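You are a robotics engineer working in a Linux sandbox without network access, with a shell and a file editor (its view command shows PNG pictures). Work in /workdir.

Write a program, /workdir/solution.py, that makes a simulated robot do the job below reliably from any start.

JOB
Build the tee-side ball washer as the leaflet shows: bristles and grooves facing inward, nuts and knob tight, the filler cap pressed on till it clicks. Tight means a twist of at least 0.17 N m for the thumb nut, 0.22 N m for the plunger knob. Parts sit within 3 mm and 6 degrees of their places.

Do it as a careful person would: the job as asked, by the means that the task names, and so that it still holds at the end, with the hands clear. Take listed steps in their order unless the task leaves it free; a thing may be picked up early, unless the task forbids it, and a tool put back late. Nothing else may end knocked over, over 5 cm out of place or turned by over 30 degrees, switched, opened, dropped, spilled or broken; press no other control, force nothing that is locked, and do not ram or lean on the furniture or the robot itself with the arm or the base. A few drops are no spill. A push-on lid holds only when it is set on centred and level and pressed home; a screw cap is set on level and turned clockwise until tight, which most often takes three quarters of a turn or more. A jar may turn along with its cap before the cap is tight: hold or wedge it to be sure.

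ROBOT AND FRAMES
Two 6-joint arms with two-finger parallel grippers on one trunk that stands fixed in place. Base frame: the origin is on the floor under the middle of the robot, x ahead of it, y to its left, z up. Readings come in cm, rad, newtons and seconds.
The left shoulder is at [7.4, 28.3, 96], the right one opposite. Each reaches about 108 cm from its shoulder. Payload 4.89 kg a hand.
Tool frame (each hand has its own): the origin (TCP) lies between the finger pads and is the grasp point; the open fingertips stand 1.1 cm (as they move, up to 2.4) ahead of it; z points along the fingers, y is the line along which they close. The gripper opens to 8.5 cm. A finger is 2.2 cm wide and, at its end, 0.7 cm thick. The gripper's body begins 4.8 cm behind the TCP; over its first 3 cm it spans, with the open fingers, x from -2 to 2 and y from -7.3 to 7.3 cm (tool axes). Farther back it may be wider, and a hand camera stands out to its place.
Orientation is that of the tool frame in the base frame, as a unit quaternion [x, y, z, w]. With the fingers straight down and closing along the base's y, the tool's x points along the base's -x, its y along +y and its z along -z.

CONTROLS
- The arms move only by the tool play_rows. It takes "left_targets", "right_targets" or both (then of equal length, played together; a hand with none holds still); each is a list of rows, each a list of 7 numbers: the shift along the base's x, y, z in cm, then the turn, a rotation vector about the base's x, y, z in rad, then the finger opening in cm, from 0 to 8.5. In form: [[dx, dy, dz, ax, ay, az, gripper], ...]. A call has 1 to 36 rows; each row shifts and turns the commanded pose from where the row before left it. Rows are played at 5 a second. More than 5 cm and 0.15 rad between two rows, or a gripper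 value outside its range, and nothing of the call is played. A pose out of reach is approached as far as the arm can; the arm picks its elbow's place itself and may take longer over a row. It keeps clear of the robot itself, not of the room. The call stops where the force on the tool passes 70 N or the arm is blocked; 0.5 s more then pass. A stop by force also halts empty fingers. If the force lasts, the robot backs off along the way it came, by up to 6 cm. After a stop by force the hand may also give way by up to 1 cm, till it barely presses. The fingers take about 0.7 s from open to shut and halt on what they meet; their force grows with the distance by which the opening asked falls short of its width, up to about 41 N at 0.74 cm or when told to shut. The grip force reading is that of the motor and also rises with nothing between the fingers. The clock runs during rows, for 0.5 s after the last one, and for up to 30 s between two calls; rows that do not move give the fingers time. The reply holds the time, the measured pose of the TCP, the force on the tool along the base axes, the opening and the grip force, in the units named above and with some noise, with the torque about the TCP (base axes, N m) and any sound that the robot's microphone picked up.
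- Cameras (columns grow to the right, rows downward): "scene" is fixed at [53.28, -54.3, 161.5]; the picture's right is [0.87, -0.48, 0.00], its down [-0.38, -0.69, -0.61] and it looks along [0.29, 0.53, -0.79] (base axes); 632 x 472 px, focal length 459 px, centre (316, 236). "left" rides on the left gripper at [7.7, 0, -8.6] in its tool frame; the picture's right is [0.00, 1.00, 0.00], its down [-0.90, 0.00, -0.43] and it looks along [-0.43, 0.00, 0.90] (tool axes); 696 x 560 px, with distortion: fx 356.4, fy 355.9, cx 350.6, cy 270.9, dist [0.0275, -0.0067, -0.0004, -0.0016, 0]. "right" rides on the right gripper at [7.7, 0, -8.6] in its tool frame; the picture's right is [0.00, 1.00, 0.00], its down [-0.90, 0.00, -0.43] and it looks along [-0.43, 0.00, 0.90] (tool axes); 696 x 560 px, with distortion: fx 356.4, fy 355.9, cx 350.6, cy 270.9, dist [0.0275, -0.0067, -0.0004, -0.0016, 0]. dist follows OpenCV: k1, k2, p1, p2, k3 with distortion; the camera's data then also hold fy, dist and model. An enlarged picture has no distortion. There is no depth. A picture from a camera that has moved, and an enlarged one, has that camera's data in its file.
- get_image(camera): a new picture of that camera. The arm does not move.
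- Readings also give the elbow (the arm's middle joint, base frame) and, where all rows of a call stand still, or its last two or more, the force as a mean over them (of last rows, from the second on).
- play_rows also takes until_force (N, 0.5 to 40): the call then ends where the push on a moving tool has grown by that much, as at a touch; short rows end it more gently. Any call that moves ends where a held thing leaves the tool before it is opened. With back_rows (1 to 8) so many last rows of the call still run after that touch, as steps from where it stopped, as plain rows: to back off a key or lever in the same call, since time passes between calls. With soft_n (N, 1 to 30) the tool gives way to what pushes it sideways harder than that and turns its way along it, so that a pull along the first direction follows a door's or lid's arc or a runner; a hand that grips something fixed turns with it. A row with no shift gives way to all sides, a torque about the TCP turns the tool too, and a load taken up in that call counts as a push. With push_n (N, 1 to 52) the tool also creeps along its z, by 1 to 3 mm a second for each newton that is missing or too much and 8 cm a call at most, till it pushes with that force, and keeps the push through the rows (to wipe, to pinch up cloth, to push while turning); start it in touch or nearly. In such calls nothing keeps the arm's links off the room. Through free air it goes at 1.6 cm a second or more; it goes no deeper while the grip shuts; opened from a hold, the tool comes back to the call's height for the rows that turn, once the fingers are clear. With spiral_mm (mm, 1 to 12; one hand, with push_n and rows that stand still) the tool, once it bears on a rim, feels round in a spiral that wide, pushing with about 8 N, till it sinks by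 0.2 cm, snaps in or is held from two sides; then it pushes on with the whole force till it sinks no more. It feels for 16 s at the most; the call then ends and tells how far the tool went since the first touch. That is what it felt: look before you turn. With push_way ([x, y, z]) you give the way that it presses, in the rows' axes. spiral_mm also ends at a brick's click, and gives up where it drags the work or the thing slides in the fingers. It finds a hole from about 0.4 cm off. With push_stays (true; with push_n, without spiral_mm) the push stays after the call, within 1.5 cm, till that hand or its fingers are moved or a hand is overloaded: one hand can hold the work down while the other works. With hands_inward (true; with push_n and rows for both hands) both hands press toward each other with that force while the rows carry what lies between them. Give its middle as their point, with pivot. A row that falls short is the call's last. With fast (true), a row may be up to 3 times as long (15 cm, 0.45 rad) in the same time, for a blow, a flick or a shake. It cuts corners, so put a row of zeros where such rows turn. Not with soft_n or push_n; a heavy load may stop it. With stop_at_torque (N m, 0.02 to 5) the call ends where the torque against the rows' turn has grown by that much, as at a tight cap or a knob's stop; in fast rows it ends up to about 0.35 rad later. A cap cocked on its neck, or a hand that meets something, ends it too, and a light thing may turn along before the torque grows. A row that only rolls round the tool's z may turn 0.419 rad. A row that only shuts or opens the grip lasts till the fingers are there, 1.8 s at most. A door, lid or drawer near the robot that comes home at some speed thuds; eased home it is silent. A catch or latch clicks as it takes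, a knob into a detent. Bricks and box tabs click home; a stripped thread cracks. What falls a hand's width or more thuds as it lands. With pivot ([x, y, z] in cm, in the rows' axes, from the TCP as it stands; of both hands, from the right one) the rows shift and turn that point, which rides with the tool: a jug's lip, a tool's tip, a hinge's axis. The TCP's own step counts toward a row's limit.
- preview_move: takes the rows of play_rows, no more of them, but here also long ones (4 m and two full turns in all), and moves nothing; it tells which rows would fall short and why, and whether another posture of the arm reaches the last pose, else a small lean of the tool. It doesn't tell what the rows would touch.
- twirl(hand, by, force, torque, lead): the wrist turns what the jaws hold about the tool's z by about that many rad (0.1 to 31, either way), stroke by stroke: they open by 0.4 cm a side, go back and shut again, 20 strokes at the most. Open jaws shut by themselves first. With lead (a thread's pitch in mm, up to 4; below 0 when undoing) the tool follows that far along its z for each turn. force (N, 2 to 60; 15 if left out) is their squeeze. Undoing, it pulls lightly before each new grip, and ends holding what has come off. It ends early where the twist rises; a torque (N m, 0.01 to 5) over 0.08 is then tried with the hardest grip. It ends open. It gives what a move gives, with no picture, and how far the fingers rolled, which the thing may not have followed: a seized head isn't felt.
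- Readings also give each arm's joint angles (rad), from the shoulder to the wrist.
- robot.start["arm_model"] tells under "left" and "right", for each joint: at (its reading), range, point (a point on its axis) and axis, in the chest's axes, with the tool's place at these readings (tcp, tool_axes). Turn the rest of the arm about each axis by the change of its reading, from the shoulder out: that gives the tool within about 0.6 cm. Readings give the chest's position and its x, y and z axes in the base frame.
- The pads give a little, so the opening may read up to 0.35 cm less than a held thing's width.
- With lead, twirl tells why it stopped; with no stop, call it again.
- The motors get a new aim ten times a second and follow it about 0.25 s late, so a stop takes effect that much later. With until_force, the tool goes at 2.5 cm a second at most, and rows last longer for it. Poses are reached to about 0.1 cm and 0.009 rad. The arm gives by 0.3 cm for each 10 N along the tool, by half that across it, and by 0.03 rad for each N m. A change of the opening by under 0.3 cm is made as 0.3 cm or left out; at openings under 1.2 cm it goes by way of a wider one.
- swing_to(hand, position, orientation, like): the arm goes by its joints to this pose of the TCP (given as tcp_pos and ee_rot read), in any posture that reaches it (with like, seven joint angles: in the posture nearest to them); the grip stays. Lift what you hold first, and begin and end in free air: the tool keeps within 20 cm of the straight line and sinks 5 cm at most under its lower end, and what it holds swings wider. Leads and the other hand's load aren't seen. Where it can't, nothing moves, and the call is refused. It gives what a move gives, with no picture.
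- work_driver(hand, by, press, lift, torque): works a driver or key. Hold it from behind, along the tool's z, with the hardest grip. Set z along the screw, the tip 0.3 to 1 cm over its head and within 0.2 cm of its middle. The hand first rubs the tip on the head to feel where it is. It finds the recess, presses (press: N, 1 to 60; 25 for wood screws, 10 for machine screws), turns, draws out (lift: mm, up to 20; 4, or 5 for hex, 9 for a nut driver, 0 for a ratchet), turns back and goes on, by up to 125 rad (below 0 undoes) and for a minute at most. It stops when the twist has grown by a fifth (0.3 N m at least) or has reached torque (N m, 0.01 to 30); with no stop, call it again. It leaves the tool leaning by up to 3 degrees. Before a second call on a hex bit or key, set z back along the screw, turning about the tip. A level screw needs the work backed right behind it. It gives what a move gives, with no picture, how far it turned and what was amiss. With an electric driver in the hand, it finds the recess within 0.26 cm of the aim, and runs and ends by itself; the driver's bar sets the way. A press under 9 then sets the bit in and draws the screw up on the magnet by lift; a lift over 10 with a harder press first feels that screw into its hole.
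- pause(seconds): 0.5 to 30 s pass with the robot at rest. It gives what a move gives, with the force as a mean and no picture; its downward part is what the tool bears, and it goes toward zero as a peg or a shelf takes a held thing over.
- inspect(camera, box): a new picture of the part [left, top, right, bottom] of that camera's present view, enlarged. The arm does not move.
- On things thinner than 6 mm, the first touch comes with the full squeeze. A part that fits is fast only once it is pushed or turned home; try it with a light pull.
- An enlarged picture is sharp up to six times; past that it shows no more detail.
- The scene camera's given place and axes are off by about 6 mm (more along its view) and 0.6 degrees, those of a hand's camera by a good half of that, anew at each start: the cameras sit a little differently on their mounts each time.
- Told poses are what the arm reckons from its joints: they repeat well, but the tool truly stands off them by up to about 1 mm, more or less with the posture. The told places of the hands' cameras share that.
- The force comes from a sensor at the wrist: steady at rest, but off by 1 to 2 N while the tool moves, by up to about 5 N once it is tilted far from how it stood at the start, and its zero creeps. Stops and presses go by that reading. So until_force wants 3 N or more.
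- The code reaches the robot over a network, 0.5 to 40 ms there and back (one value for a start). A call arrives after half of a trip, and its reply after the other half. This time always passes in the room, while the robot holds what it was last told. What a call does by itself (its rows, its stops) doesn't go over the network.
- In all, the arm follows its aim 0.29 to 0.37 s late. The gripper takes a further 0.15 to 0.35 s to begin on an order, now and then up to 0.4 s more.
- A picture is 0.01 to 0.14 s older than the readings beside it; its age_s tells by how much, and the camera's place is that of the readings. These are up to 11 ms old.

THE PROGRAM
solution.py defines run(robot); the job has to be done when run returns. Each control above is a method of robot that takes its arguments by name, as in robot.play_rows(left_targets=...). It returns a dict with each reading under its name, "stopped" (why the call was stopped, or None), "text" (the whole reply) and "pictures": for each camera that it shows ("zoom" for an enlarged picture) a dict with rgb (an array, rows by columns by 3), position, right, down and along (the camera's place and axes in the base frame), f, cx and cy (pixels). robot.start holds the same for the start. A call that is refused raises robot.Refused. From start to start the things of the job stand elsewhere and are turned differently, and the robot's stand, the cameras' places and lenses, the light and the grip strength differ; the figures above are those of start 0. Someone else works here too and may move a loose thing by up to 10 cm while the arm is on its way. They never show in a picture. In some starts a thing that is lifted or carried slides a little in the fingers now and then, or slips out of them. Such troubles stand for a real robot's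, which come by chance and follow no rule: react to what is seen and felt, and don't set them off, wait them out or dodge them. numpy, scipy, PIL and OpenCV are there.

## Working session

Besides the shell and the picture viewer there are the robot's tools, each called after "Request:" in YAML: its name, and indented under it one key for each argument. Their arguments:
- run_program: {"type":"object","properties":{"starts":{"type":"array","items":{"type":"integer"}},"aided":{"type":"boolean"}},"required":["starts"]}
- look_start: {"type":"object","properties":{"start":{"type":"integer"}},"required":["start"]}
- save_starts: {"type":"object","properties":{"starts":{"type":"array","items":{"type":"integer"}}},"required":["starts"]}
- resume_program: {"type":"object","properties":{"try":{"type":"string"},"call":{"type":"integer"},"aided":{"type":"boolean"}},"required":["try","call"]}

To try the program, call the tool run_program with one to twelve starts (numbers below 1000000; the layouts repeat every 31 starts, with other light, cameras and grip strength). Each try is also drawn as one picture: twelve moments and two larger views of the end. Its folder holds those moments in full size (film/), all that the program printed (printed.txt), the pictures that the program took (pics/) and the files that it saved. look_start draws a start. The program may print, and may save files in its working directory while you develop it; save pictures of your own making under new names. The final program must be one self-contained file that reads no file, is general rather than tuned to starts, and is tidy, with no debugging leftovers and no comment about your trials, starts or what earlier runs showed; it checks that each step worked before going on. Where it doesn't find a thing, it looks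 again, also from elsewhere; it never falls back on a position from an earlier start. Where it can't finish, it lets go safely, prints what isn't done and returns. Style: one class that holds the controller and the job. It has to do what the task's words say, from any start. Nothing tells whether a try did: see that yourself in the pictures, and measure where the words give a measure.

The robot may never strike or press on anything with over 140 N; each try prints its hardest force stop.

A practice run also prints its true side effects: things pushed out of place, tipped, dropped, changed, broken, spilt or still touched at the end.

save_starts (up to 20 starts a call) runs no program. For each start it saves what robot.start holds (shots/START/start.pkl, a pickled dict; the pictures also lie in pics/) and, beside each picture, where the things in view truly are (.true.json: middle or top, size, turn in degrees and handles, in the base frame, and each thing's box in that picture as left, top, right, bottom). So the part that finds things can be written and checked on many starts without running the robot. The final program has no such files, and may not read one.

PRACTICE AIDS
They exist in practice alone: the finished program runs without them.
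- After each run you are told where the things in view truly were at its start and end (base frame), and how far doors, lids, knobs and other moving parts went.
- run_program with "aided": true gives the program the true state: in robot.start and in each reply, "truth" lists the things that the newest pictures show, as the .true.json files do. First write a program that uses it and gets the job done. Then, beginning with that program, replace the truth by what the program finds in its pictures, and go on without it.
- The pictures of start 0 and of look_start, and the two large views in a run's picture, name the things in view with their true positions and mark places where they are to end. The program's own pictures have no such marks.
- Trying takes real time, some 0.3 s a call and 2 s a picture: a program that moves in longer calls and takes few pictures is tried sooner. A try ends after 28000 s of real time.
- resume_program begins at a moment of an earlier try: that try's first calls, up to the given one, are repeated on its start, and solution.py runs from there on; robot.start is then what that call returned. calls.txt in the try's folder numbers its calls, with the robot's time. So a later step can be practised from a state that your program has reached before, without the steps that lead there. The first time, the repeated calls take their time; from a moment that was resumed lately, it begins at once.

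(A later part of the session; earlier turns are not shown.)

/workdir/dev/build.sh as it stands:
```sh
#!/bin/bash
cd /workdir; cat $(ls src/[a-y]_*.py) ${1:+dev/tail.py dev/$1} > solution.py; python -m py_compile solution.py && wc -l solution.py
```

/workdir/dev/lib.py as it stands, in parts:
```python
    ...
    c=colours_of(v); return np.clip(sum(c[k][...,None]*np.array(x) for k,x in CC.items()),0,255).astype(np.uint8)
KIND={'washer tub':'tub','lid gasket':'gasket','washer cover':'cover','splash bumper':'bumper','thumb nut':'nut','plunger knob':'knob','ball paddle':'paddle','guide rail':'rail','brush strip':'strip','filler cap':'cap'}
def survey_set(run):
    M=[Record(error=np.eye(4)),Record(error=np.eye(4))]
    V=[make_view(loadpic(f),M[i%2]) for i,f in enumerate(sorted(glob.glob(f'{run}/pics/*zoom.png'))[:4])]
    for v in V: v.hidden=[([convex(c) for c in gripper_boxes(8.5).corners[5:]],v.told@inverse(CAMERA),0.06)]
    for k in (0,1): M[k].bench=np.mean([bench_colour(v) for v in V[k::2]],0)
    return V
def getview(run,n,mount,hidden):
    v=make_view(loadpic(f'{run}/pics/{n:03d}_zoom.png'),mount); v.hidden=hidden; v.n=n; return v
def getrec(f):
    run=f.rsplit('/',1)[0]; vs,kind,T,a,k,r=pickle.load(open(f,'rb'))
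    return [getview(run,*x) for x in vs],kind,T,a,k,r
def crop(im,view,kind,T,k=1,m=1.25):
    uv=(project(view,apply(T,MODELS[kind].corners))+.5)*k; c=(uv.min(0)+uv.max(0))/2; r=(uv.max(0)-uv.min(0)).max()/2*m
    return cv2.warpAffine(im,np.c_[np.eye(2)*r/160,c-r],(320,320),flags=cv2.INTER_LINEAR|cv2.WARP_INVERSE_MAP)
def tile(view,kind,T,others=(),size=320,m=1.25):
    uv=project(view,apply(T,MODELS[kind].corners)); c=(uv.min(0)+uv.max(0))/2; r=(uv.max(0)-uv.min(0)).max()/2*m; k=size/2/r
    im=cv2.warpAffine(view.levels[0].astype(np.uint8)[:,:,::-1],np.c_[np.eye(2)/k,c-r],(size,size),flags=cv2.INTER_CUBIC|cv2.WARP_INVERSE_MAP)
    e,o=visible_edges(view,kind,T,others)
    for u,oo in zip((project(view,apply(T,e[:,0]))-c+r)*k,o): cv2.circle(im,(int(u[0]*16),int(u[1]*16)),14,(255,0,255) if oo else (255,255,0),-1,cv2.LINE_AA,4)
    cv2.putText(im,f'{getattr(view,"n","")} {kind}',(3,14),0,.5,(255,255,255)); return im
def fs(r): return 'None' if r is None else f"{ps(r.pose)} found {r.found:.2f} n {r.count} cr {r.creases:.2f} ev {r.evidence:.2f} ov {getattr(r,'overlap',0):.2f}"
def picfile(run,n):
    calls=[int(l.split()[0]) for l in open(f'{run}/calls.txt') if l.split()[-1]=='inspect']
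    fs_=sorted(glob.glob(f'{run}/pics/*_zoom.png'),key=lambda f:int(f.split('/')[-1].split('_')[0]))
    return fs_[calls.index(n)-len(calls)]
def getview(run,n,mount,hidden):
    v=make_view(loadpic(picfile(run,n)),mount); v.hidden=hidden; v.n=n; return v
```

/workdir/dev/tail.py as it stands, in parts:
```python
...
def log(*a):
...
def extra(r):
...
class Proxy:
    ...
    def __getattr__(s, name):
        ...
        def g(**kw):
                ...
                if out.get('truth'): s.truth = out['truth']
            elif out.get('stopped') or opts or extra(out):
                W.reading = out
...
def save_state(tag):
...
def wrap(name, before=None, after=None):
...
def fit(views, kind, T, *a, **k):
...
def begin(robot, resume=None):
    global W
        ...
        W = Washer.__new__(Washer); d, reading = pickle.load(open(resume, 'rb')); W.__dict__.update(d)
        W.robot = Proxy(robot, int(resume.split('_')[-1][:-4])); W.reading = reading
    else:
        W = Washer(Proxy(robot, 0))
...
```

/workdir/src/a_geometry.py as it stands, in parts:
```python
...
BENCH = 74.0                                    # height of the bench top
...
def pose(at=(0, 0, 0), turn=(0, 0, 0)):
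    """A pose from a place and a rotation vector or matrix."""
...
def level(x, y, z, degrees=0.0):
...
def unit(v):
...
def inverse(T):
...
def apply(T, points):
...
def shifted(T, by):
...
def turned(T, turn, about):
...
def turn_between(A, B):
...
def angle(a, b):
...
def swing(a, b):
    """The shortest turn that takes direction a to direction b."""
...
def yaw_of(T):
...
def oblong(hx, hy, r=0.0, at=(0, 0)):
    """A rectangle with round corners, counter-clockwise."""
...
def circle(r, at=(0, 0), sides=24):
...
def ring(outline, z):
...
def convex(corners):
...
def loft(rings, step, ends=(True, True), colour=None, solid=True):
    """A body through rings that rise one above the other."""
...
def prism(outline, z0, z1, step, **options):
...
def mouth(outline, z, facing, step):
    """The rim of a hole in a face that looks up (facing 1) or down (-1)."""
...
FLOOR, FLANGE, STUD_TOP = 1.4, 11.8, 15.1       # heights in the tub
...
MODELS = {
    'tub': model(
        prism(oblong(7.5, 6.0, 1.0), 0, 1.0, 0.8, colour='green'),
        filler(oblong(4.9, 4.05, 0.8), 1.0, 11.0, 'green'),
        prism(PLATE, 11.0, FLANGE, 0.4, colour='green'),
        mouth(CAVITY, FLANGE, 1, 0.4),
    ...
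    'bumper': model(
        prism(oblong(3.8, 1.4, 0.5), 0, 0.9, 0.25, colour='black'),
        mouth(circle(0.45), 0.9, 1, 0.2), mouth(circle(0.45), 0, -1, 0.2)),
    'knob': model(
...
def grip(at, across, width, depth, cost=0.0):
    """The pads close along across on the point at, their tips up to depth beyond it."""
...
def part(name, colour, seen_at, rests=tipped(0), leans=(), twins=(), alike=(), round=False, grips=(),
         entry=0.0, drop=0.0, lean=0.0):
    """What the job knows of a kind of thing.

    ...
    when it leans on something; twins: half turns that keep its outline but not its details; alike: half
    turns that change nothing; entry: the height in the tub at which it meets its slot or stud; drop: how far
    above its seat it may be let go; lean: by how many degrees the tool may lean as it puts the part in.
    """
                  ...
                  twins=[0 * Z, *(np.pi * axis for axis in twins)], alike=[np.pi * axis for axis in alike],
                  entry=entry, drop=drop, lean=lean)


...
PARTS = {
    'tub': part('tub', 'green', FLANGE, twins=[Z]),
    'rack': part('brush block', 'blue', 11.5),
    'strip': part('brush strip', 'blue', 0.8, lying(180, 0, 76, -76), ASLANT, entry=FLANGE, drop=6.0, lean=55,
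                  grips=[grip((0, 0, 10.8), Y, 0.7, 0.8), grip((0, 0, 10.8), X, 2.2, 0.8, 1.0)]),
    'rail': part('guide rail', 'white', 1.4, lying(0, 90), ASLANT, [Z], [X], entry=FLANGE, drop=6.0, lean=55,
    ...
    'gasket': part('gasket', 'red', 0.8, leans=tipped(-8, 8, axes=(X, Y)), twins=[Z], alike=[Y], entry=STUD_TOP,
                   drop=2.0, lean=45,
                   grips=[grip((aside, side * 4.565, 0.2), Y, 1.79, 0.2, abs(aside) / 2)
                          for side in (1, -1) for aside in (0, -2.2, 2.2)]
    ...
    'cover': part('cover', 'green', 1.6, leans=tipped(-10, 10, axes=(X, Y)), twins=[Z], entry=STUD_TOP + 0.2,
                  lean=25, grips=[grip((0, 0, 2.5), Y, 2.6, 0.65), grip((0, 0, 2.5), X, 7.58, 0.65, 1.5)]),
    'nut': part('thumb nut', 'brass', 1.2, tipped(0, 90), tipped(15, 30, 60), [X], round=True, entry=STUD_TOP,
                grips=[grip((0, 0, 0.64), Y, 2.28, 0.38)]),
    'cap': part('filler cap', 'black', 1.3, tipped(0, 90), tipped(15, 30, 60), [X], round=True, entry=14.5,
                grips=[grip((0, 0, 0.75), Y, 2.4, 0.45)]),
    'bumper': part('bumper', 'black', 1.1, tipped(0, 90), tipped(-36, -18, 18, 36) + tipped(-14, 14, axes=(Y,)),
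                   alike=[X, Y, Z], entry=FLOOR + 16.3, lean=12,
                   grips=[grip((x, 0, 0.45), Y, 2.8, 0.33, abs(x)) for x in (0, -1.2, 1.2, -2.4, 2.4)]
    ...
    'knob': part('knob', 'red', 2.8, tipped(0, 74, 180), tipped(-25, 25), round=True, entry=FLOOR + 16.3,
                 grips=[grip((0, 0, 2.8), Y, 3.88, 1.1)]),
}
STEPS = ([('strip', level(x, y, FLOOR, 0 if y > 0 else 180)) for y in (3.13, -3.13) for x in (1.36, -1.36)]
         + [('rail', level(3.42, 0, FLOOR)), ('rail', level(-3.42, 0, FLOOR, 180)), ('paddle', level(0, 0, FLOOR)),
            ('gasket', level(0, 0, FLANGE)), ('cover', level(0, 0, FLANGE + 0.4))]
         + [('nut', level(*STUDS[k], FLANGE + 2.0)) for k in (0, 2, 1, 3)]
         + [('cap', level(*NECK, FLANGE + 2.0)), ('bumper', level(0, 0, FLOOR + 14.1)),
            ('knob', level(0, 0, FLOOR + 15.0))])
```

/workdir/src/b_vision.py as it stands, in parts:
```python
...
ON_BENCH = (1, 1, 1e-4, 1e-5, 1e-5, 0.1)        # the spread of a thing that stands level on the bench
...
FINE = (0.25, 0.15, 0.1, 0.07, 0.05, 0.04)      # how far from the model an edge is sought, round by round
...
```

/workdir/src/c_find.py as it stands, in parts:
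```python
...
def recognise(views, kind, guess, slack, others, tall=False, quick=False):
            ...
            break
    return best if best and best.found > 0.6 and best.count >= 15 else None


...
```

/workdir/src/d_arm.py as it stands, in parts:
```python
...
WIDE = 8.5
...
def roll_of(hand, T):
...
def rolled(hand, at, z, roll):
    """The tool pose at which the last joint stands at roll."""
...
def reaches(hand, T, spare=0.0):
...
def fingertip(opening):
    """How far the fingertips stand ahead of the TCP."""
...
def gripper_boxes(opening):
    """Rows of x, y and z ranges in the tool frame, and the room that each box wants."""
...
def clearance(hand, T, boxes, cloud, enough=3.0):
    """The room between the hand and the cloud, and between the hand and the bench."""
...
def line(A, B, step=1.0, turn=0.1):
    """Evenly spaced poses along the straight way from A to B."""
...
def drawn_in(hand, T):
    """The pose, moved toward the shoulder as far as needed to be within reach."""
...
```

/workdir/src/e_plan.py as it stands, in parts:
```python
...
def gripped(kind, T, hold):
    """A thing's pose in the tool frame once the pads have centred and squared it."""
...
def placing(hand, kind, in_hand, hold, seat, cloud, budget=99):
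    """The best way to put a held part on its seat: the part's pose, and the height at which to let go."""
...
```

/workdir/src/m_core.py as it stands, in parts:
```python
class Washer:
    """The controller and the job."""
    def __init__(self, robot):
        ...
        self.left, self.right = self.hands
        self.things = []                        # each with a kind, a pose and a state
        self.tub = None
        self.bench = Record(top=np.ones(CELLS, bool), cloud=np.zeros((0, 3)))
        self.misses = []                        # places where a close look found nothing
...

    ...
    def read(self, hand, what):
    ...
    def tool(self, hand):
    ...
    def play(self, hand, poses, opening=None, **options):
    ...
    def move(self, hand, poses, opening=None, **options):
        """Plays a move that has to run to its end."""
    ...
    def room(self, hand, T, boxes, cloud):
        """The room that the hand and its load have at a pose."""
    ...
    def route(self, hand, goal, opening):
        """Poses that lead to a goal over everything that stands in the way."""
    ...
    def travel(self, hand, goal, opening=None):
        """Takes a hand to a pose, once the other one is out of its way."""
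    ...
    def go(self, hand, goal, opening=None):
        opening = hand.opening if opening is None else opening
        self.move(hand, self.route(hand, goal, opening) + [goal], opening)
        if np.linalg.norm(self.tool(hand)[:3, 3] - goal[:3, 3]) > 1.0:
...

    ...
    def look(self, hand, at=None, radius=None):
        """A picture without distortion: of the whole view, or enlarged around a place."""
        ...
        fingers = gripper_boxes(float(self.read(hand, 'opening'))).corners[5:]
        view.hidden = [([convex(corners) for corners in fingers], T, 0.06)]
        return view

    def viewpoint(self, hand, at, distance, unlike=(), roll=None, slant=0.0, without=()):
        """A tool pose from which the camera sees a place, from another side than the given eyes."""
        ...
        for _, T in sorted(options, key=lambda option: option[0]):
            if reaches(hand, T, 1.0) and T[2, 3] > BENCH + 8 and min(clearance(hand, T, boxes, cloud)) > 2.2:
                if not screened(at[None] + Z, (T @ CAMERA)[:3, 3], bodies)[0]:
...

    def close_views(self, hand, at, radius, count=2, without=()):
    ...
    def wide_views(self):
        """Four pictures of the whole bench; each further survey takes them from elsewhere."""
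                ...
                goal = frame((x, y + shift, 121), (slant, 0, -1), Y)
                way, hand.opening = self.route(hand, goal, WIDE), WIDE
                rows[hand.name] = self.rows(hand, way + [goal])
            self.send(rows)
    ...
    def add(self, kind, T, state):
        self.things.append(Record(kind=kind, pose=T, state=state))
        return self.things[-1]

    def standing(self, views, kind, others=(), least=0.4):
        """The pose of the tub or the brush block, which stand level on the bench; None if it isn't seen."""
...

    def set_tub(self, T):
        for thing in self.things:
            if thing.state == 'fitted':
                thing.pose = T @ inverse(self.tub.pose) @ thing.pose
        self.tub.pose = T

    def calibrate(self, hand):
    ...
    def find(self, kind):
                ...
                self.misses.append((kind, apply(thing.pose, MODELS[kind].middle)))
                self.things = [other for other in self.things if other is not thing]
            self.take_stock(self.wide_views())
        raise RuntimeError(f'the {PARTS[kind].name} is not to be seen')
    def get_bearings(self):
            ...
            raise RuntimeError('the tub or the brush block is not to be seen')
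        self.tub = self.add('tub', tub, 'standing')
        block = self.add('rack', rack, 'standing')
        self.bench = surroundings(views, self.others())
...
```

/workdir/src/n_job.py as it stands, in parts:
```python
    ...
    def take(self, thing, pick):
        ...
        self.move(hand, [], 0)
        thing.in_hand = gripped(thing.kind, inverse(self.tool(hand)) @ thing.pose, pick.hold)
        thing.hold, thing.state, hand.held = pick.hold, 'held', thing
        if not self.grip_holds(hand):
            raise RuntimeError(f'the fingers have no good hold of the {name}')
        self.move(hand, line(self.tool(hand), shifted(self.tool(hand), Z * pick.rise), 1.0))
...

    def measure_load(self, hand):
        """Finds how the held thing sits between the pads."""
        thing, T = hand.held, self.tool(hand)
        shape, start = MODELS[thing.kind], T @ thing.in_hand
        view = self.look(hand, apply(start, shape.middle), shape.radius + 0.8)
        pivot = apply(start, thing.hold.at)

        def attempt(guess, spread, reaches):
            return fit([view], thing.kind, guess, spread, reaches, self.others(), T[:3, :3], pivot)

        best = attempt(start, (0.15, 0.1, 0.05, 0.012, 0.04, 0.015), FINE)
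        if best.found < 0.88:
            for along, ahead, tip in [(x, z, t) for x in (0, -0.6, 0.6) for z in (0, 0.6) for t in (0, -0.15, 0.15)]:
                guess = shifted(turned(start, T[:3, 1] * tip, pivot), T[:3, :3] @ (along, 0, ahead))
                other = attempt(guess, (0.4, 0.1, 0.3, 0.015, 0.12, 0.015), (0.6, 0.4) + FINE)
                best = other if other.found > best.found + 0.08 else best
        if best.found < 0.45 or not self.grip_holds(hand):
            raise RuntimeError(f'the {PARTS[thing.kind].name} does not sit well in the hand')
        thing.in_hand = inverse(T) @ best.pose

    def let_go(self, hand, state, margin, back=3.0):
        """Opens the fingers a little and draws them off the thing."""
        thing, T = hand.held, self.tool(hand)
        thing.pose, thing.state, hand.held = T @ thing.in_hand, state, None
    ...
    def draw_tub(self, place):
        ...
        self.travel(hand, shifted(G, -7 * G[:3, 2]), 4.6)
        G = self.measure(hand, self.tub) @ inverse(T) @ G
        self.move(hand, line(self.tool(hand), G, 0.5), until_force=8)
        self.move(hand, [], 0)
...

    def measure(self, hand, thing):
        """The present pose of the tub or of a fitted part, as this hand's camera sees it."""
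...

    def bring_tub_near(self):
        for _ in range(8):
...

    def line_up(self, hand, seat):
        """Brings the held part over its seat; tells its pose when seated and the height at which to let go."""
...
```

View /workdir/pics/m.png

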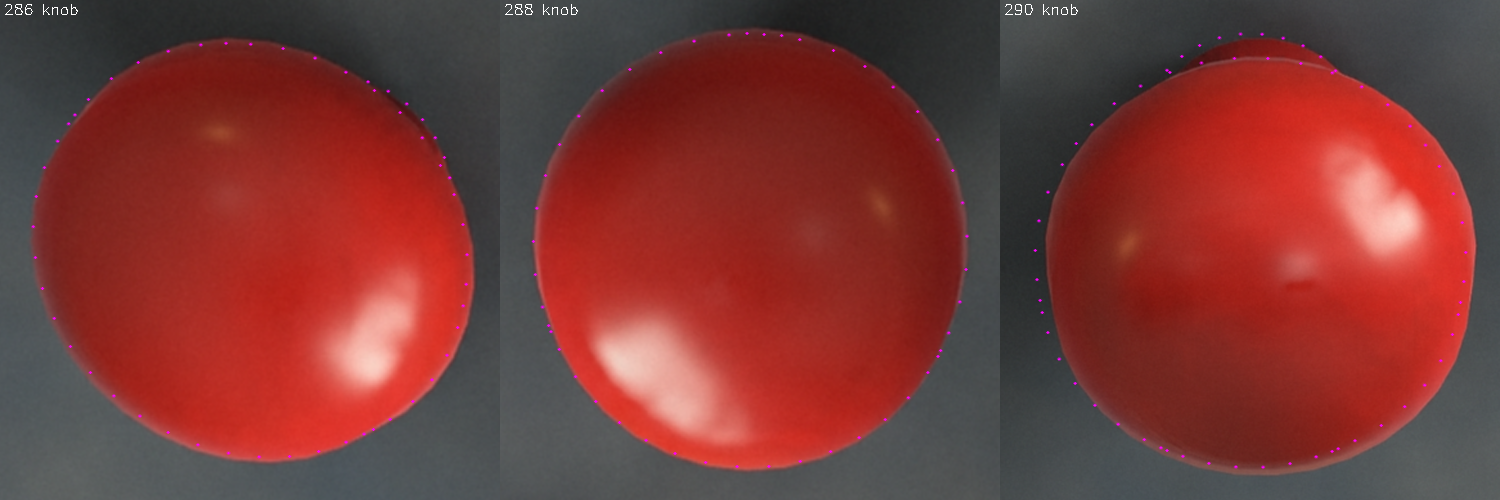

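```bash
cd /workdir; python - <<'E'
import re
def sub(f,a,b,n=1):
    s=open(f).read(); assert s.count(a)>=1,(f,a); open(f,'w').write(s.replace(a,b) if n==0 else s.replace(a,b,n))
A='src/a_geometry.py'
sub(A,"""        prism(oblong(3.8, 1.4, 0.5), 0, 0.9, 0.25, colour='black'),
        mouth(circle(0.45), 0.9, 1, 0.2), mouth(circle(0.45), 0, -1, 0.2)),""",
"""        loft([ring(oblong(3.8 - c, 1.4 - c, 0.6 - c), z) for c, z in ((0.08, 0), (0, 0.08), (0, 0.82), (0.08, 0.9))],
             0.25, colour='black')),""")
sub(A,"""         entry=0.0, drop=0.0, lean=0.0):""","""         entry=0.0, bite=0.7, drop=0.0, lean=0.0, base=None, pitch=0.0, torque=0.0, presses=((0, 0),)):""")
sub(A,"""turns that change nothing; entry: the height in the tub at which it meets its slot or stud; drop: how far
    above its seat it may be let go; lean: by how many degrees the tool may lean as it puts the part in.""",
"""turns that change nothing; entry: the height in the tub at which it meets its slot or stud; bite: how far
    below that it is surely on; drop: how far above its seat it may be let go; lean: by how many degrees the
    tool may lean as it puts the part in; base: the part that carries its seat; pitch and torque: of its
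    thread; presses: where a fingertip may press it home.""")
sub(A,"""                  entry=entry, drop=drop, lean=lean)""","""                  entry=entry, bite=bite, drop=drop, lean=lean, base=base, pitch=pitch, torque=torque,
                  presses=presses)""")
sub(A,"""    'rack': part('brush block', 'blue', 11.5),""","""    'rack': part('brush block', 'blue', 11.5),
    'block': part('brush block', 'wood', 4.0, twins=[Z]),""")
sub(A,"""                   drop=2.0, lean=45,
""","""                   drop=2.0, lean=45, presses=((0, 4.5), (0, -4.5), (5.6, 0), (-5.6, 0)),
""")
sub(A,"""                  lean=25, grips=[grip((0, 0, 2.5), Y, 2.6, 0.65), grip((0, 0, 2.5), X, 7.58, 0.65, 1.5)]),""",
"""                  lean=25, presses=((0, 3.7), (-2.9, -3.7), (2.9, -3.7), (5.6, 0), (-5.6, 0)),
                  grips=[grip((0, 0, 2.5), Y, 2.6, 0.65), grip((0, 0, 2.5), X, 7.58, 0.65, 1.5)]),""")
sub(A,"""                grips=[grip((0, 0, 0.64), Y, 2.28, 0.38)]),""","""                bite=0.45, pitch=0.1, torque=0.26, grips=[grip((0, 0, 0.64), Y, 2.28, 0.38)]),""")
sub(A,"""                grips=[grip((0, 0, 0.75), Y, 2.4, 0.45)]),""","""                bite=0.28, base='cover', grips=[grip((0, 0, 0.75), Y, 2.4, 0.45)]),""")
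sub(A,"""entry=FLOOR + 16.3, lean=12,""","""entry=FLOOR + 16.3, lean=12, base='paddle', presses=((2.0, 0), (-2.0, 0)),""")
sub(A,"""                 grips=[grip((0, 0, 2.8), Y, 3.88, 1.1)]),""","""                 bite=0.5, base='bumper', pitch=0.125, torque=0.3, grips=[grip((0, 0, 2.8), Y, 3.88, 1.1)]),""")

C='src/c_find.py'
sub(C,"""    return best if best and best.found > 0.6 and best.count >= 15 else None
""","""    return settled(views, kind, best, others) if best and best.found > 0.6 and best.count >= 15 else None


def settled(views, kind, result, others):
    \"\"\"A fit, made exact where the thing lies flat on the bench or on the board.\"\"\"
    T, shape = result.pose, MODELS[kind]
    up = max((*T[:3, :3].T, *-T[:3, :3].T), key=lambda axis: axis[2])
    T = turned(T, swing(up, Z), apply(T, shape.middle))
    height = apply(T, shape.corners)[:, 2].min() - BENCH
    if angle(up, Z) < 4 and abs(height - round(height)) < 0.25 and round(height) in (0, 1):
        flat = fit(views, kind, shifted(T, Z * (round(height) - height)), ON_BENCH, FINE, others)
        if flat.found > result.found - 0.1:
            result.pose = flat.pose
    return result
""")

M='src/m_core.py'
sub(M,"""        opening = hand.opening if opening is None else opening
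        self.move""","""        opening = hand.opening if opening is None or hand.held else opening
        self.move""")
sub(M,"""        view.hidden = [([convex(corners) for corners in fingers], T, 0.06)]
""","""        view.hidden = [([convex(corners) for corners in fingers], T, 0.06)]
        if hand.held:
            view.hidden.append((MODELS[hand.held.kind].solids, T @ hand.held.in_hand, 0.06))
""")
sub(M,"""T[2, 3] > BENCH + 8 and min(clearance(hand, T, boxes, cloud)) > 2.2:""","""T[2, 3] > BENCH + 8 and self.room(hand, T, boxes, cloud) > 2.2:""")
sub(M,"""                way, hand.opening = self.route(hand, goal, WIDE), WIDE
""","""                way, hand.opening = self.route(hand, goal, WIDE), hand.opening if hand.held else WIDE
""")
sub(M,"""        self.things.append(Record(kind=kind, pose=T, state=state))
        return self.things[-1]
""","""        self.things.append(Record(kind=kind, pose=T, state=state, seat=None))
        return self.things[-1]

    def forget(self, thing):
        self.things = [other for other in self.things if other is not thing]
""")
sub(M,"""                self.things = [other for other in self.things if other is not thing]
            self.take""","""                self.forget(thing)
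            self.take""")
E
python - <<'E'
s=open('/workdir/src/n_job.py').read()
def cut(s,a,b): 
    i=s.index(a); j=s.index(b,i) if b else len(s); return i,j
i,j=cut(s,'    def measure_load(','    def let_go(')
s=s[:i]+'''    def measure_load(self, hand):
        """Finds how the held thing sits between the pads."""
        thing, T = hand.held, self.tool(hand)
        shape, start = MODELS[thing.kind], T @ thing.as_taken
        view = self.look(hand, apply(start, shape.middle), shape.radius + 1.2)
        view.hidden.pop()
        pivot = apply(start, thing.hold.at)

        def attempt(guess, spread, reaches):
            return fit([view], thing.kind, guess, spread, reaches, self.others(), T[:3, :3], pivot)

        best = attempt(start, (0.15, 0.1, 0.01, 0.005, 0.004 * shape.radius, 0.015), FINE)
        if best.found < 0.85:
            for along, ahead, tip in [(x, z, t) for x in (0, -0.6, 0.6) for z in (0, 0.6) for t in (0, -0.15, 0.15)]:
                guess = shifted(turned(start, T[:3, 1] * tip, pivot), T[:3, :3] @ (along, 0, ahead))
                other = attempt(guess, (0.4, 0.1, 0.3, 0.015, 0.12, 0.015), (0.6, 0.4) + FINE)
                if other.found > best.found + 0.1:
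                    best, thing.as_taken = other, inverse(T) @ other.pose
        if best.found < 0.45 or not self.grip_holds(hand):
            raise RuntimeError(f'the {PARTS[thing.kind].name} does not sit well in the hand')
        thing.in_hand = inverse(T) @ best.pose

'''+s[j:]
s=s.replace("""        thing.in_hand = gripped(thing.kind, inverse(self.tool(hand)) @ thing.pose, pick.hold)
        thing.hold, thing.state, hand.held = pick.hold, 'held', thing
        if not self.grip_holds(hand):
            raise""","""        thing.in_hand = thing.as_taken = gripped(thing.kind, inverse(self.tool(hand)) @ thing.pose, pick.hold)
        thing.hold, thing.state, hand.held = pick.hold, 'held', thing
        if not self.grip_holds(hand):
            self.let_go(hand, 'loose', pick.opening - pick.hold.width)
            raise""")
s=s.replace("""        G = self.measure(hand, self.tub) @ inverse(T) @ G
""","""        self.examine(hand)
        G = self.tub.pose @ inverse(T) @ G
""")
i,j=cut(s,'    def measure(self','    def bring_tub_near(')
s=s[:i]+'''    def examine(self, hand):
        """A picture of the washer's top; the tub's place is brought up to date from it."""
        view = self.look(hand, apply(self.tub.pose, Z * FLANGE), 10.0)
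        seen = fit([view], 'tub', self.tub.pose, (0.3, 0.3, 0.04, 0.002, 0.002, 0.03), (0.4,) + FINE,
                   self.others(self.tub))
        if seen.found < 0.55:
            raise RuntimeError('the tub is not where it was')
        top = apply(seen.pose, Z * FLANGE)
        self.set_tub(level(top[0], top[1], BENCH, yaw_of(seen.pose)))
        return view

'''+s[j:]
i,j=cut(s,'    def line_up(',None)
s=s[:i]+'''    def seat_in(self, view, kind, seat):
        """Where a seat truly is: the part that carries it has some play in the tub."""
        T = self.tub.pose @ seat
        for base in self.things:
            if base.kind == PARTS[kind].base and base.state == 'fitted':
                seen = fit([view], base.kind, base.pose, (0.1, 0.1, 0.01, 1e-3, 1e-3, 0.05), FINE, self.others(base))
                if seen.found > 0.6:
                    carried = seen.pose @ inverse(self.tub.pose @ base.seat) @ T
                    T = shifted(T, (carried - T)[:3, 3].clip(-0.2, 0.2) * (1, 1, 0))
        return T

    def line_up(self, hand, seat):
        """Brings the held part over its seat; tells its pose when seated and the height at which to let go."""
        thing, part = hand.held, PARTS[hand.held.kind]
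        rise = part.entry - seat[2, 3]

        def plan(T):
            way = placing(hand, thing.kind, thing.in_hand, thing.hold, T, self.cloud())
            if way is None:
                raise RuntimeError(f'the {part.name} cannot be put in as it is held')
            return way

        self.measure_load(hand)
        hover = shifted(plan(self.tub.pose @ seat).seat, Z * (rise + 2.5)) @ inverse(thing.in_hand)
        aside = apply(thing.in_hand, MODELS[thing.kind].corners)[:, 0].max() * (part.lean < 50)
        top = max(0.0, self.height() - part.entry - 1.0)
        self.travel(hand, drawn_in(hand, shifted(hover, Z * top - aside * unit(hover[:3, 0] * (1, 1, 0)))))
        self.measure_load(hand)
        way = plan(self.seat_in(self.examine(hand), thing.kind, seat))
        thing.seat = seat
        self.go(hand, shifted(way.seat, Z * (rise + 1.2)) @ inverse(thing.in_hand))
        return way

    def height(self):
        """The height of the washer as it stands."""
        return max(apply(thing.pose, MODELS[thing.kind].corners)[:, 2].max() for thing in self.things
                   if thing.state == 'fitted' or thing is self.tub) - BENCH

    def sink(self, hand, depth, force, step=0.1):
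        """Lowers a hand till it meets a force; tells whether it did."""
        T = self.tool(hand)
        stopped = self.play(hand, line(T, shifted(T, -Z * depth), step), until_force=force)
        if hand.held and not self.grip_holds(hand):
            raise RuntimeError(f'the {PARTS[hand.held.kind].name} has left the hand')
        return bool(stopped)

    def slip_on(self, hand, way):
        """Lowers the held part into its slot or on to its stud, trying around the aim if it bears on the rim."""
        thing, part = hand.held, PARTS[hand.held.kind]
        rise = BENCH + part.entry - way.seat[2, 3]
        foot = thing.in_hand[:3, 3]
        if way.seat[2, 2] < 0:
            foot = apply(thing.in_hand, 2 * MODELS[thing.kind].middle)
        offsets = sorted(((x, y) for x in range(-3, 4) for y in range(-3, 4)), key=lambda p: np.hypot(*p))[:21]
        for offset in offsets:
            home = shifted(way.seat, way.seat[:3, :2] @ offset * 0.1) @ inverse(thing.in_hand)
            self.aim(hand, shifted(home, Z * (rise + 0.5)), foot)
            start = self.tool(hand)
            if not self.sink(hand, 0.5 + part.bite, 5):
                return
            self.move(hand, [start])
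        raise RuntimeError(f'the {part.name} does not go on')

    def put_on(self, kind, seat):
        """Fetches a part, unless a hand has it already, and lets it down on its seat."""
        hand = next((hand for hand in self.hands if hand.held), None) or self.fetch(kind, seat)
        thing, part = hand.held, PARTS[kind]
        way = self.line_up(hand, seat)
        self.slip_on(hand, way)
        depth = (self.tool(hand) - shifted(way.seat, Z * way.height) @ inverse(thing.in_hand))[2, 3]
        self.sink(hand, depth, *((10, 0.5) if depth > 3 else (5, 0.15)))
        self.let_go(hand, 'fitted', 0.7)
        thing.pose = self.tub.pose @ seat
        return thing

    # ------------------------------------------------------------ driving home

    def stand_over(self, at, opening):
        """Takes a hand to a little above a place on the washer, fingers down; tells which hand."""
        cloud, boxes = self.cloud(), gripper_boxes(opening)
        for hand in sorted(self.hands, key=lambda hand: np.linalg.norm(self.tool(hand)[:3, 3] - at)):
            roll = np.clip(roll_of(hand, self.tool(hand)), -2.8, 2.8)
            for rise in np.arange(4.5, 12):
                T = rolled(hand, at + Z * rise, -Z, roll)
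                if reaches(hand, T) and min(clearance(hand, T, boxes, cloud)) > 1.2:
                    self.travel(hand, T, opening)
                    return hand
        raise RuntimeError('the washer is out of reach')

    def gauge(self, hand, thing):
        """Measures a part that was put on; tells how far its highest side stands above its seat."""
        part, shape = PARTS[thing.kind], MODELS[thing.kind]
        view = self.examine(hand)
        seat = self.seat_in(view, thing.kind, thing.seat)
        others = self.others(thing)
        spread = (0.03, 0.03, 0.5, *[0.002 if part.round or part.lean > 50 else 0.03] * 2, 0.05)
        best = None
        for height in np.arange(0, part.entry - thing.seat[2, 3] + 0.2, 0.4):
            seen = fit([view], thing.kind, shifted(seat, Z * height), spread, FINE, others)
            if best is None or seen.evidence > best.evidence:
                best = seen
            if best.found > 0.85:
                break
        if best.found < 0.55:
            self.forget(thing)
            raise RuntimeError(f'the {part.name} is not on its seat')
        thing.pose = best.pose
        return max(((best.pose - seat) @ (x, y, 0, 1))[2] for x, y in part.presses)

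    def top_of(self, thing):
        return apply(thing.pose, Z * 2 * MODELS[thing.kind].middle[2])

    def press(self, thing, force):
        """Presses on the highest side of a part with the shut fingers; tells whether it clicked."""
        points = [apply(thing.pose, (x, y, 0)) for x, y in PARTS[thing.kind].presses]
        at, own = max(points, key=lambda point: point[2]), apply(thing.pose, MODELS[thing.kind].cloud)
        at[2] = own[np.linalg.norm((own - at)[:, :2], axis=1) < 0.8, 2].max()
        hand = self.stand_over(at, 0)
        start, cloud, boxes = self.tool(hand), self.cloud([thing]), gripper_boxes(0)
        poses = [rolled(hand, at + Z * (fingertip(0) + 0.6), -Z, roll) for roll in np.linspace(-2.8, 2.8, 15)]
        goal = max(poses, key=lambda T: clearance(hand, shifted(T, -Z), boxes, cloud, 0.8)[0]
                   - 0.02 * abs(roll_of(hand, T) - roll_of(hand, start)))
        self.go(hand, shifted(goal, Z * (start - goal)[2, 3]))
        self.move(hand, line(self.tool(hand), goal, 0.5), until_force=8)
        self.aim(hand, goal)
        self.sink(hand, thing.pose[2, 3] - BENCH - thing.seat[2, 3] + 1.0 + 0.04 * force, force)
        clicked = 'snap' in str(self.reading.get('heard')) or 'click' in str(self.reading.get('heard'))
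        self.move(hand, line(self.tool(hand), shifted(self.tool(hand), Z * 3), 1.0))
        return clicked

    def press_home(self, thing):
        """Sees to it that a part is down on its seat; the cap has to click."""
        cap, clicked = thing.kind == 'cap', False
        for force in (25, 32, 40, 40, None) if cap else (10, 20, 20, None):
            height = self.gauge(self.stand_over(self.top_of(thing), 5.0), thing)
            if height < (0.22 if clicked or not cap else 0.1 if force is None else -9):
                return
            if force:
                clicked = self.press(thing, force) or clicked
        thing.state = 'loose'
        raise RuntimeError(f'the {PARTS[thing.kind].name} does not go home')

    def screw_down(self, thing):
        """Turns a nut or the knob down its thread till it is tight."""
        part, hold = PARTS[thing.kind], PARTS[thing.kind].grips[0]
        hand, tight = self.stand_over(self.top_of(thing), hold.width + 1.4), False
        for _ in range(8):
            height = self.gauge(hand, thing)
            if tight and height < 0.2:
                return
            at = apply(thing.pose, hold.at) + Z * (fingertip(hold.width) - hold.depth + 0.15 + max(0.0, -height))
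            goal = rolled(hand, at, -Z, roll_of(hand, self.tool(hand)))
            self.move(hand, line(self.tool(hand), goal, 0.4) + [goal], until_force=7)
            self.aim(hand, goal)
            turns = np.clip(height / part.pitch - 1, 2, 4)
            self.reading = self.robot.twirl(hand=hand.name, by=float(2 * np.pi * turns), force=15,
                                            torque=part.torque, lead=10 * part.pitch)
            tight = 'torque asked' in str(self.reading['stopped'])
            self.move(hand, line(self.tool(hand), shifted(self.tool(hand), Z * 2.0), 1.0), hold.width + 1.4)
        raise RuntimeError(f'the {part.name} does not come tight')

    def fit_part(self, kind, seat):
        thing = next((thing for thing in self.things if thing.state == 'fitted' and thing.seat is seat), None)
        thing = thing or self.put_on(kind, seat)
        if PARTS[kind].pitch:
            self.screw_down(thing)
        else:
            self.press_home(thing)
'''
open('/workdir/src/n_job.py','w').write(s)
E
cat > src/o_run.py <<'E'

    # ------------------------------------------------------------ mishaps

    def back_off(self, hand):
        """Takes a hand up and away from whatever it is at; what it has lost is to be sought anew."""
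        thing = hand.held
        self.play(hand, [])
        if thing and self.read(hand, 'opening') < 0.3:
            hand.held = None
            if thing.seat is None:
                self.forget(thing)
            else:
                thing.pose, thing.state = self.tub.pose @ thing.seat, 'fitted'
        T = self.tool(hand)
        if hand.held:
            low = apply(T @ thing.in_hand, MODELS[thing.kind].corners)[:, 2].min()
            rise = 2.0 if thing.seat is None else max(0.0, BENCH + self.height() + 2.0 - low)
            self.play(hand, line(T, shifted(T, Z * rise), 0.5), until_force=20)
            thing.seat = None
        elif self.room(hand, T, gripper_boxes(WIDE), self.cloud()) < 2.2:
            if self.read(hand, 'opening') > hand.opening + 0.2:
                self.play(hand, [], self.read(hand, 'opening') + 0.8)
            self.play(hand, line(T, shifted(T, -4 * T[:3, 2]), 0.5), until_force=15)

    def follow(self, views, stand):
        """Brings the place of the tub or of the brush block up to date, with what stands in it."""
        riding = 'fitted' if stand is self.tub else 'racked'
        riders = [thing for thing in self.things if thing.state == riding]
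        seen = fit(views, stand.kind, stand.pose, ON_BENCH, (0.4, 0.3, 0.2), self.others(stand))
        if seen.found > 0.5 and np.linalg.norm((seen.pose - stand.pose)[:3, 3]) < 0.5:
            return
        T = self.standing(views, stand.kind, [t for t in self.others(stand, *riders) if t.state != 'loose'], 0.3)
        if T is None:
            return
        T = min((T, T @ level(0, 0, 0, 180)), key=lambda T: np.linalg.norm(turn_between(stand.pose, T)))
        self.carry(stand, riders, T)
        at = apply(T, Z * 2 * MODELS[stand.kind].middle[2])
        close = self.close_views(self.nearer_hand(at), at, 13, without=[stand, *riders])
        self.carry(stand, riders, fit(close, stand.kind, T, ON_BENCH, (1.0, 0.7, 0.5, 0.35) + FINE,
                                      self.others(stand)).pose)

    def recover(self, keep):
        """Frees the hands after a mishap, save of a part to be kept, and looks at everything anew."""
        for hand in self.hands:
            self.back_off(hand)
        if self.tub is None:
            return
        views = self.wide_views()
        self.follow(views, self.tub)
        self.follow(views, self.block)
        self.take_stock(views)
        for hand in self.hands:
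            if hand.held and hand.held.kind != keep:
                self.set_down(hand)

    def persist(self, step, kind=None, *arguments):
        """Does a step, and does it again after a mishap."""
        trouble = None
        for attempt in range(8):
            try:
                if trouble:
                    self.recover(kind if attempt % 2 else None)
                return step(kind, *arguments) if kind else step()
            except (RuntimeError, self.robot.Refused) as error:
                trouble = error
                print(f'Trouble: {error}')
        raise RuntimeError(trouble)

    # ------------------------------------------------------------ the job

    def build(self):
        done = 0
        try:
            self.persist(self.get_bearings)
            self.persist(self.bring_tub_near)
            for kind, seat in STEPS:
                self.persist(self.fit_part, kind, seat)
                done += 1
            print('The ball washer is built.')
        except RuntimeError as error:
            print(f'Giving up: {error}. Not done: ' + ', '.join(PARTS[kind].name for kind, _ in STEPS[done:]) + '.')
        for hand in self.hands:
            self.withdraw(hand)

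    def withdraw(self, hand):
        """Leaves a hand empty and clear of the work."""
        for step in (self.back_off, lambda hand: hand.held and self.set_down(hand), self.park):
            try:
                step(hand)
            except (RuntimeError, self.robot.Refused) as error:
                print(f'Trouble: {error}')


def run(robot):
    Washer(robot).build()
E
python - <<'E'
def sub(f,a,b,n=1):
    s=open(f).read(); assert s.count(a)>=1,(f,a); open(f,'w').write(s.replace(a,b,n))
M='/workdir/src/m_core.py'
sub(M,"""    def set_tub(self, T):
        for thing in self.things:
            if thing.state == 'fitted':
                thing.pose = T @ inverse(self.tub.pose) @ thing.pose
        self.tub.pose = T
""","""    @staticmethod
    def carry(stand, riders, T):
        for thing in riders:
            thing.pose = T @ inverse(stand.pose) @ thing.pose
        stand.pose = T

    def set_tub(self, T):
        self.carry(self.tub, [thing for thing in self.things if thing.state == 'fitted'], T)
""")
sub(M,"        self.tub = None\n","        self.tub = self.block = None\n")
sub(M,"""        self.tub = self.add('tub', tub, 'standing')
        block = self.add('rack', rack, 'standing')""","""        self.things = []
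        self.tub = self.add('tub', tub, 'standing')
        self.block = block = self.add('rack', rack, 'standing')""")
sub('/workdir/src/o_run.py',"        if self.tub is None:\n","        if self.block is None or self.block.kind == 'rack':\n")
T='/workdir/dev/tail.py'
s=open(T).read()
s+='''
KIND={'washer tub':'tub','lid gasket':'gasket','washer cover':'cover','splash bumper':'bumper','thumb nut':'nut','plunger knob':'knob','ball paddle':'paddle','guide rail':'rail','brush strip':'strip','filler cap':'cap'}
def true_off(kind, T):
    c = apply(T, MODELS[kind].middle)
    ts = [t for t in W.robot.truth if KIND.get(t['name']) == kind] if isinstance(W.robot.truth, list) else []
    if not ts: return ''
    t = min(ts, key=lambda t: np.linalg.norm(t['centre'] - c))
    return f"TRUE-EST {(t['centre'] - c).round(2)} yaw {t['yaw']} tilt {t['tilt']} (est {yaw_of(T):.1f} {angle(T[:3,2],Z):.1f})"
wrap('measure_load', after=lambda s, r, t, hand: log('   load', true_off(hand.held.kind, s.tool(hand) @ hand.held.in_hand)))
wrap('gauge', after=lambda s, r, t, hand, thing: log(f'  gauge {thing.kind} {r:.2f}', true_off(thing.kind, thing.pose)))
wrap('fit_part', before=lambda s, kind, seat: log('STEP', kind), after=lambda s, r, t, kind, seat: save_state('done ' + kind))
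wrap('fetch', after=lambda s, r, t, *a: save_state('fetched'))
wrap('put_on', after=lambda s, r, t, *a: save_state('put on'))
wrap('get_bearings', after=lambda s, r, t: save_state('bearings'))
wrap('bring_tub_near', after=lambda s, r, t: save_state('near'))
wrap('recover', before=lambda s, keep: (log('TROUBLE', LAST[0][-300:]), save_state('trouble')))
LAST = ['']
for _n in ('fit_part', 'get_bearings', 'bring_tub_near', 'recover'):
    def _mk(f):
        def g(*a, **k):
            try: return f(*a, **k)
            except Exception as e: LAST[0] = repr(e) + ' @ ' + ' < '.join(x.name for x in traceback.extract_tb(e.__traceback__)[::-1] if x.name != 'g'); raise
        return g
    setattr(Washer, _n, _mk(getattr(Washer, _n)))
def relink(w):
    for t in w.things:
        if getattr(t, 'seat', None) is not None or t.state == 'fitted':
            ref = t.seat if getattr(t, 'seat', None) is not None else inverse(w.tub.pose) @ t.pose
            t.seat = min((s for k, s in STEPS if k == t.kind), key=lambda s: np.linalg.norm(s[:3, 3] - ref[:3, 3]))
        else: t.seat = None
        if t.kind == 'block': w.block = t
def steps(w, which):
    try:
        for k in which: w.persist(w.fit_part, *STEPS[k])
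    except Exception: log(traceback.format_exc())
'''
s=s.replace("W.reading = reading\n","W.reading = reading; relink(W)\n")
s=s.replace("            elif out.get('stopped') or opts or extra(out):","            elif out.get('stopped') or (opts and 'until_force' not in opts) or extra(out):")
open(T,'w').write(s)
E
cat > dev/x4.py <<'E'
def run(robot):
    w=begin(robot,'/workdir/runs/015_start12/state_240.pkl')
    w.let_go(w.right,'fitted',1.0,4); relink(w)
    for t in w.things:
        if t.state=='fitted': t.pose=w.tub.pose@t.seat
    steps(w,[13,14,15])
E
dev/build.sh x4.py
```

```text
1938 solution.py
```

Request:
resume_program:
  try: "015_start12"
  call: 240
  aided: true

```text
start 12: the program ran to its end; ended at 1033 s after 278 calls; force stops 0; side effects: none; picture: runs/018_start12/film.png
truly, at the start (base frame, cm): washer tub middle [74.4, 4.7, 81.5], turned -71.0 degrees; brush strip middle [78.1, 41.7, 80.4], turned -91.0 degrees; brush strip middle [78.0, 36.7, 80.4], turned -91.0 degrees; brush strip middle [77.9, 31.7, 80.4], turned -91.0 degrees; brush strip middle [77.8, 26.7, 80.4], turned -91.0 degrees; guide rail middle [70.5, 42.8, 80.4], turned -91.0 degrees; guide rail middle [70.4, 38.3, 80.4], turned -91.0 degrees; ball paddle middle [70.2, 29.3, 82.8], turned -91.0 degrees; lid gasket middle [93.7, -12.8, 75.2], turned -124.0 degrees; washer cover middle [66.6, -13.7, 75.6], turned -86.0 degrees; splash bumper middle [82.4, -44.4, 74.4], turned 14.0 degrees; thumb nut middle [89.3, -29.8, 75.5], turned -123.0 degrees; thumb nut middle [92.7, -24.7, 74.8], turned 129.0 degrees; thumb nut middle [72.4, -37.2, 75.5], turned 175.0 degrees; thumb nut middle [62.4, -30.8, 74.5], turned 110.0 degrees; plunger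 knob middle [94.2, -42.5, 76.0], turned -31.0 degrees
truly, at the end (base frame, cm): washer tub middle [69.3, 5.4, 81.5], turned -74.0 degrees; lid gasket middle [69.3, 5.3, 86.0], turned -73.0 degrees; washer cover middle [69.3, 5.5, 87.8], turned -73.0 degrees; thumb nut middle [92.7, -24.7, 74.8], turned 129.0 degrees; thumb nut middle [72.4, -37.2, 75.5], turned 175.0 degrees; thumb nut middle [62.4, -30.8, 74.5], turned 110.0 degrees; filler cap middle [66.0, 4.5, 88.5], turned -20.0 degrees
Trouble: the knob cannot be put in as it is held
Trouble: the knob cannot be put in as it is held
Trouble: the knob is not on its seat
Trouble: the knob is not to be seen
Trouble: the knob is not to be seen
Trouble: the knob is not to be seen
Trouble: the knob is not to be seen
Trouble: the knob is not to be seen
```

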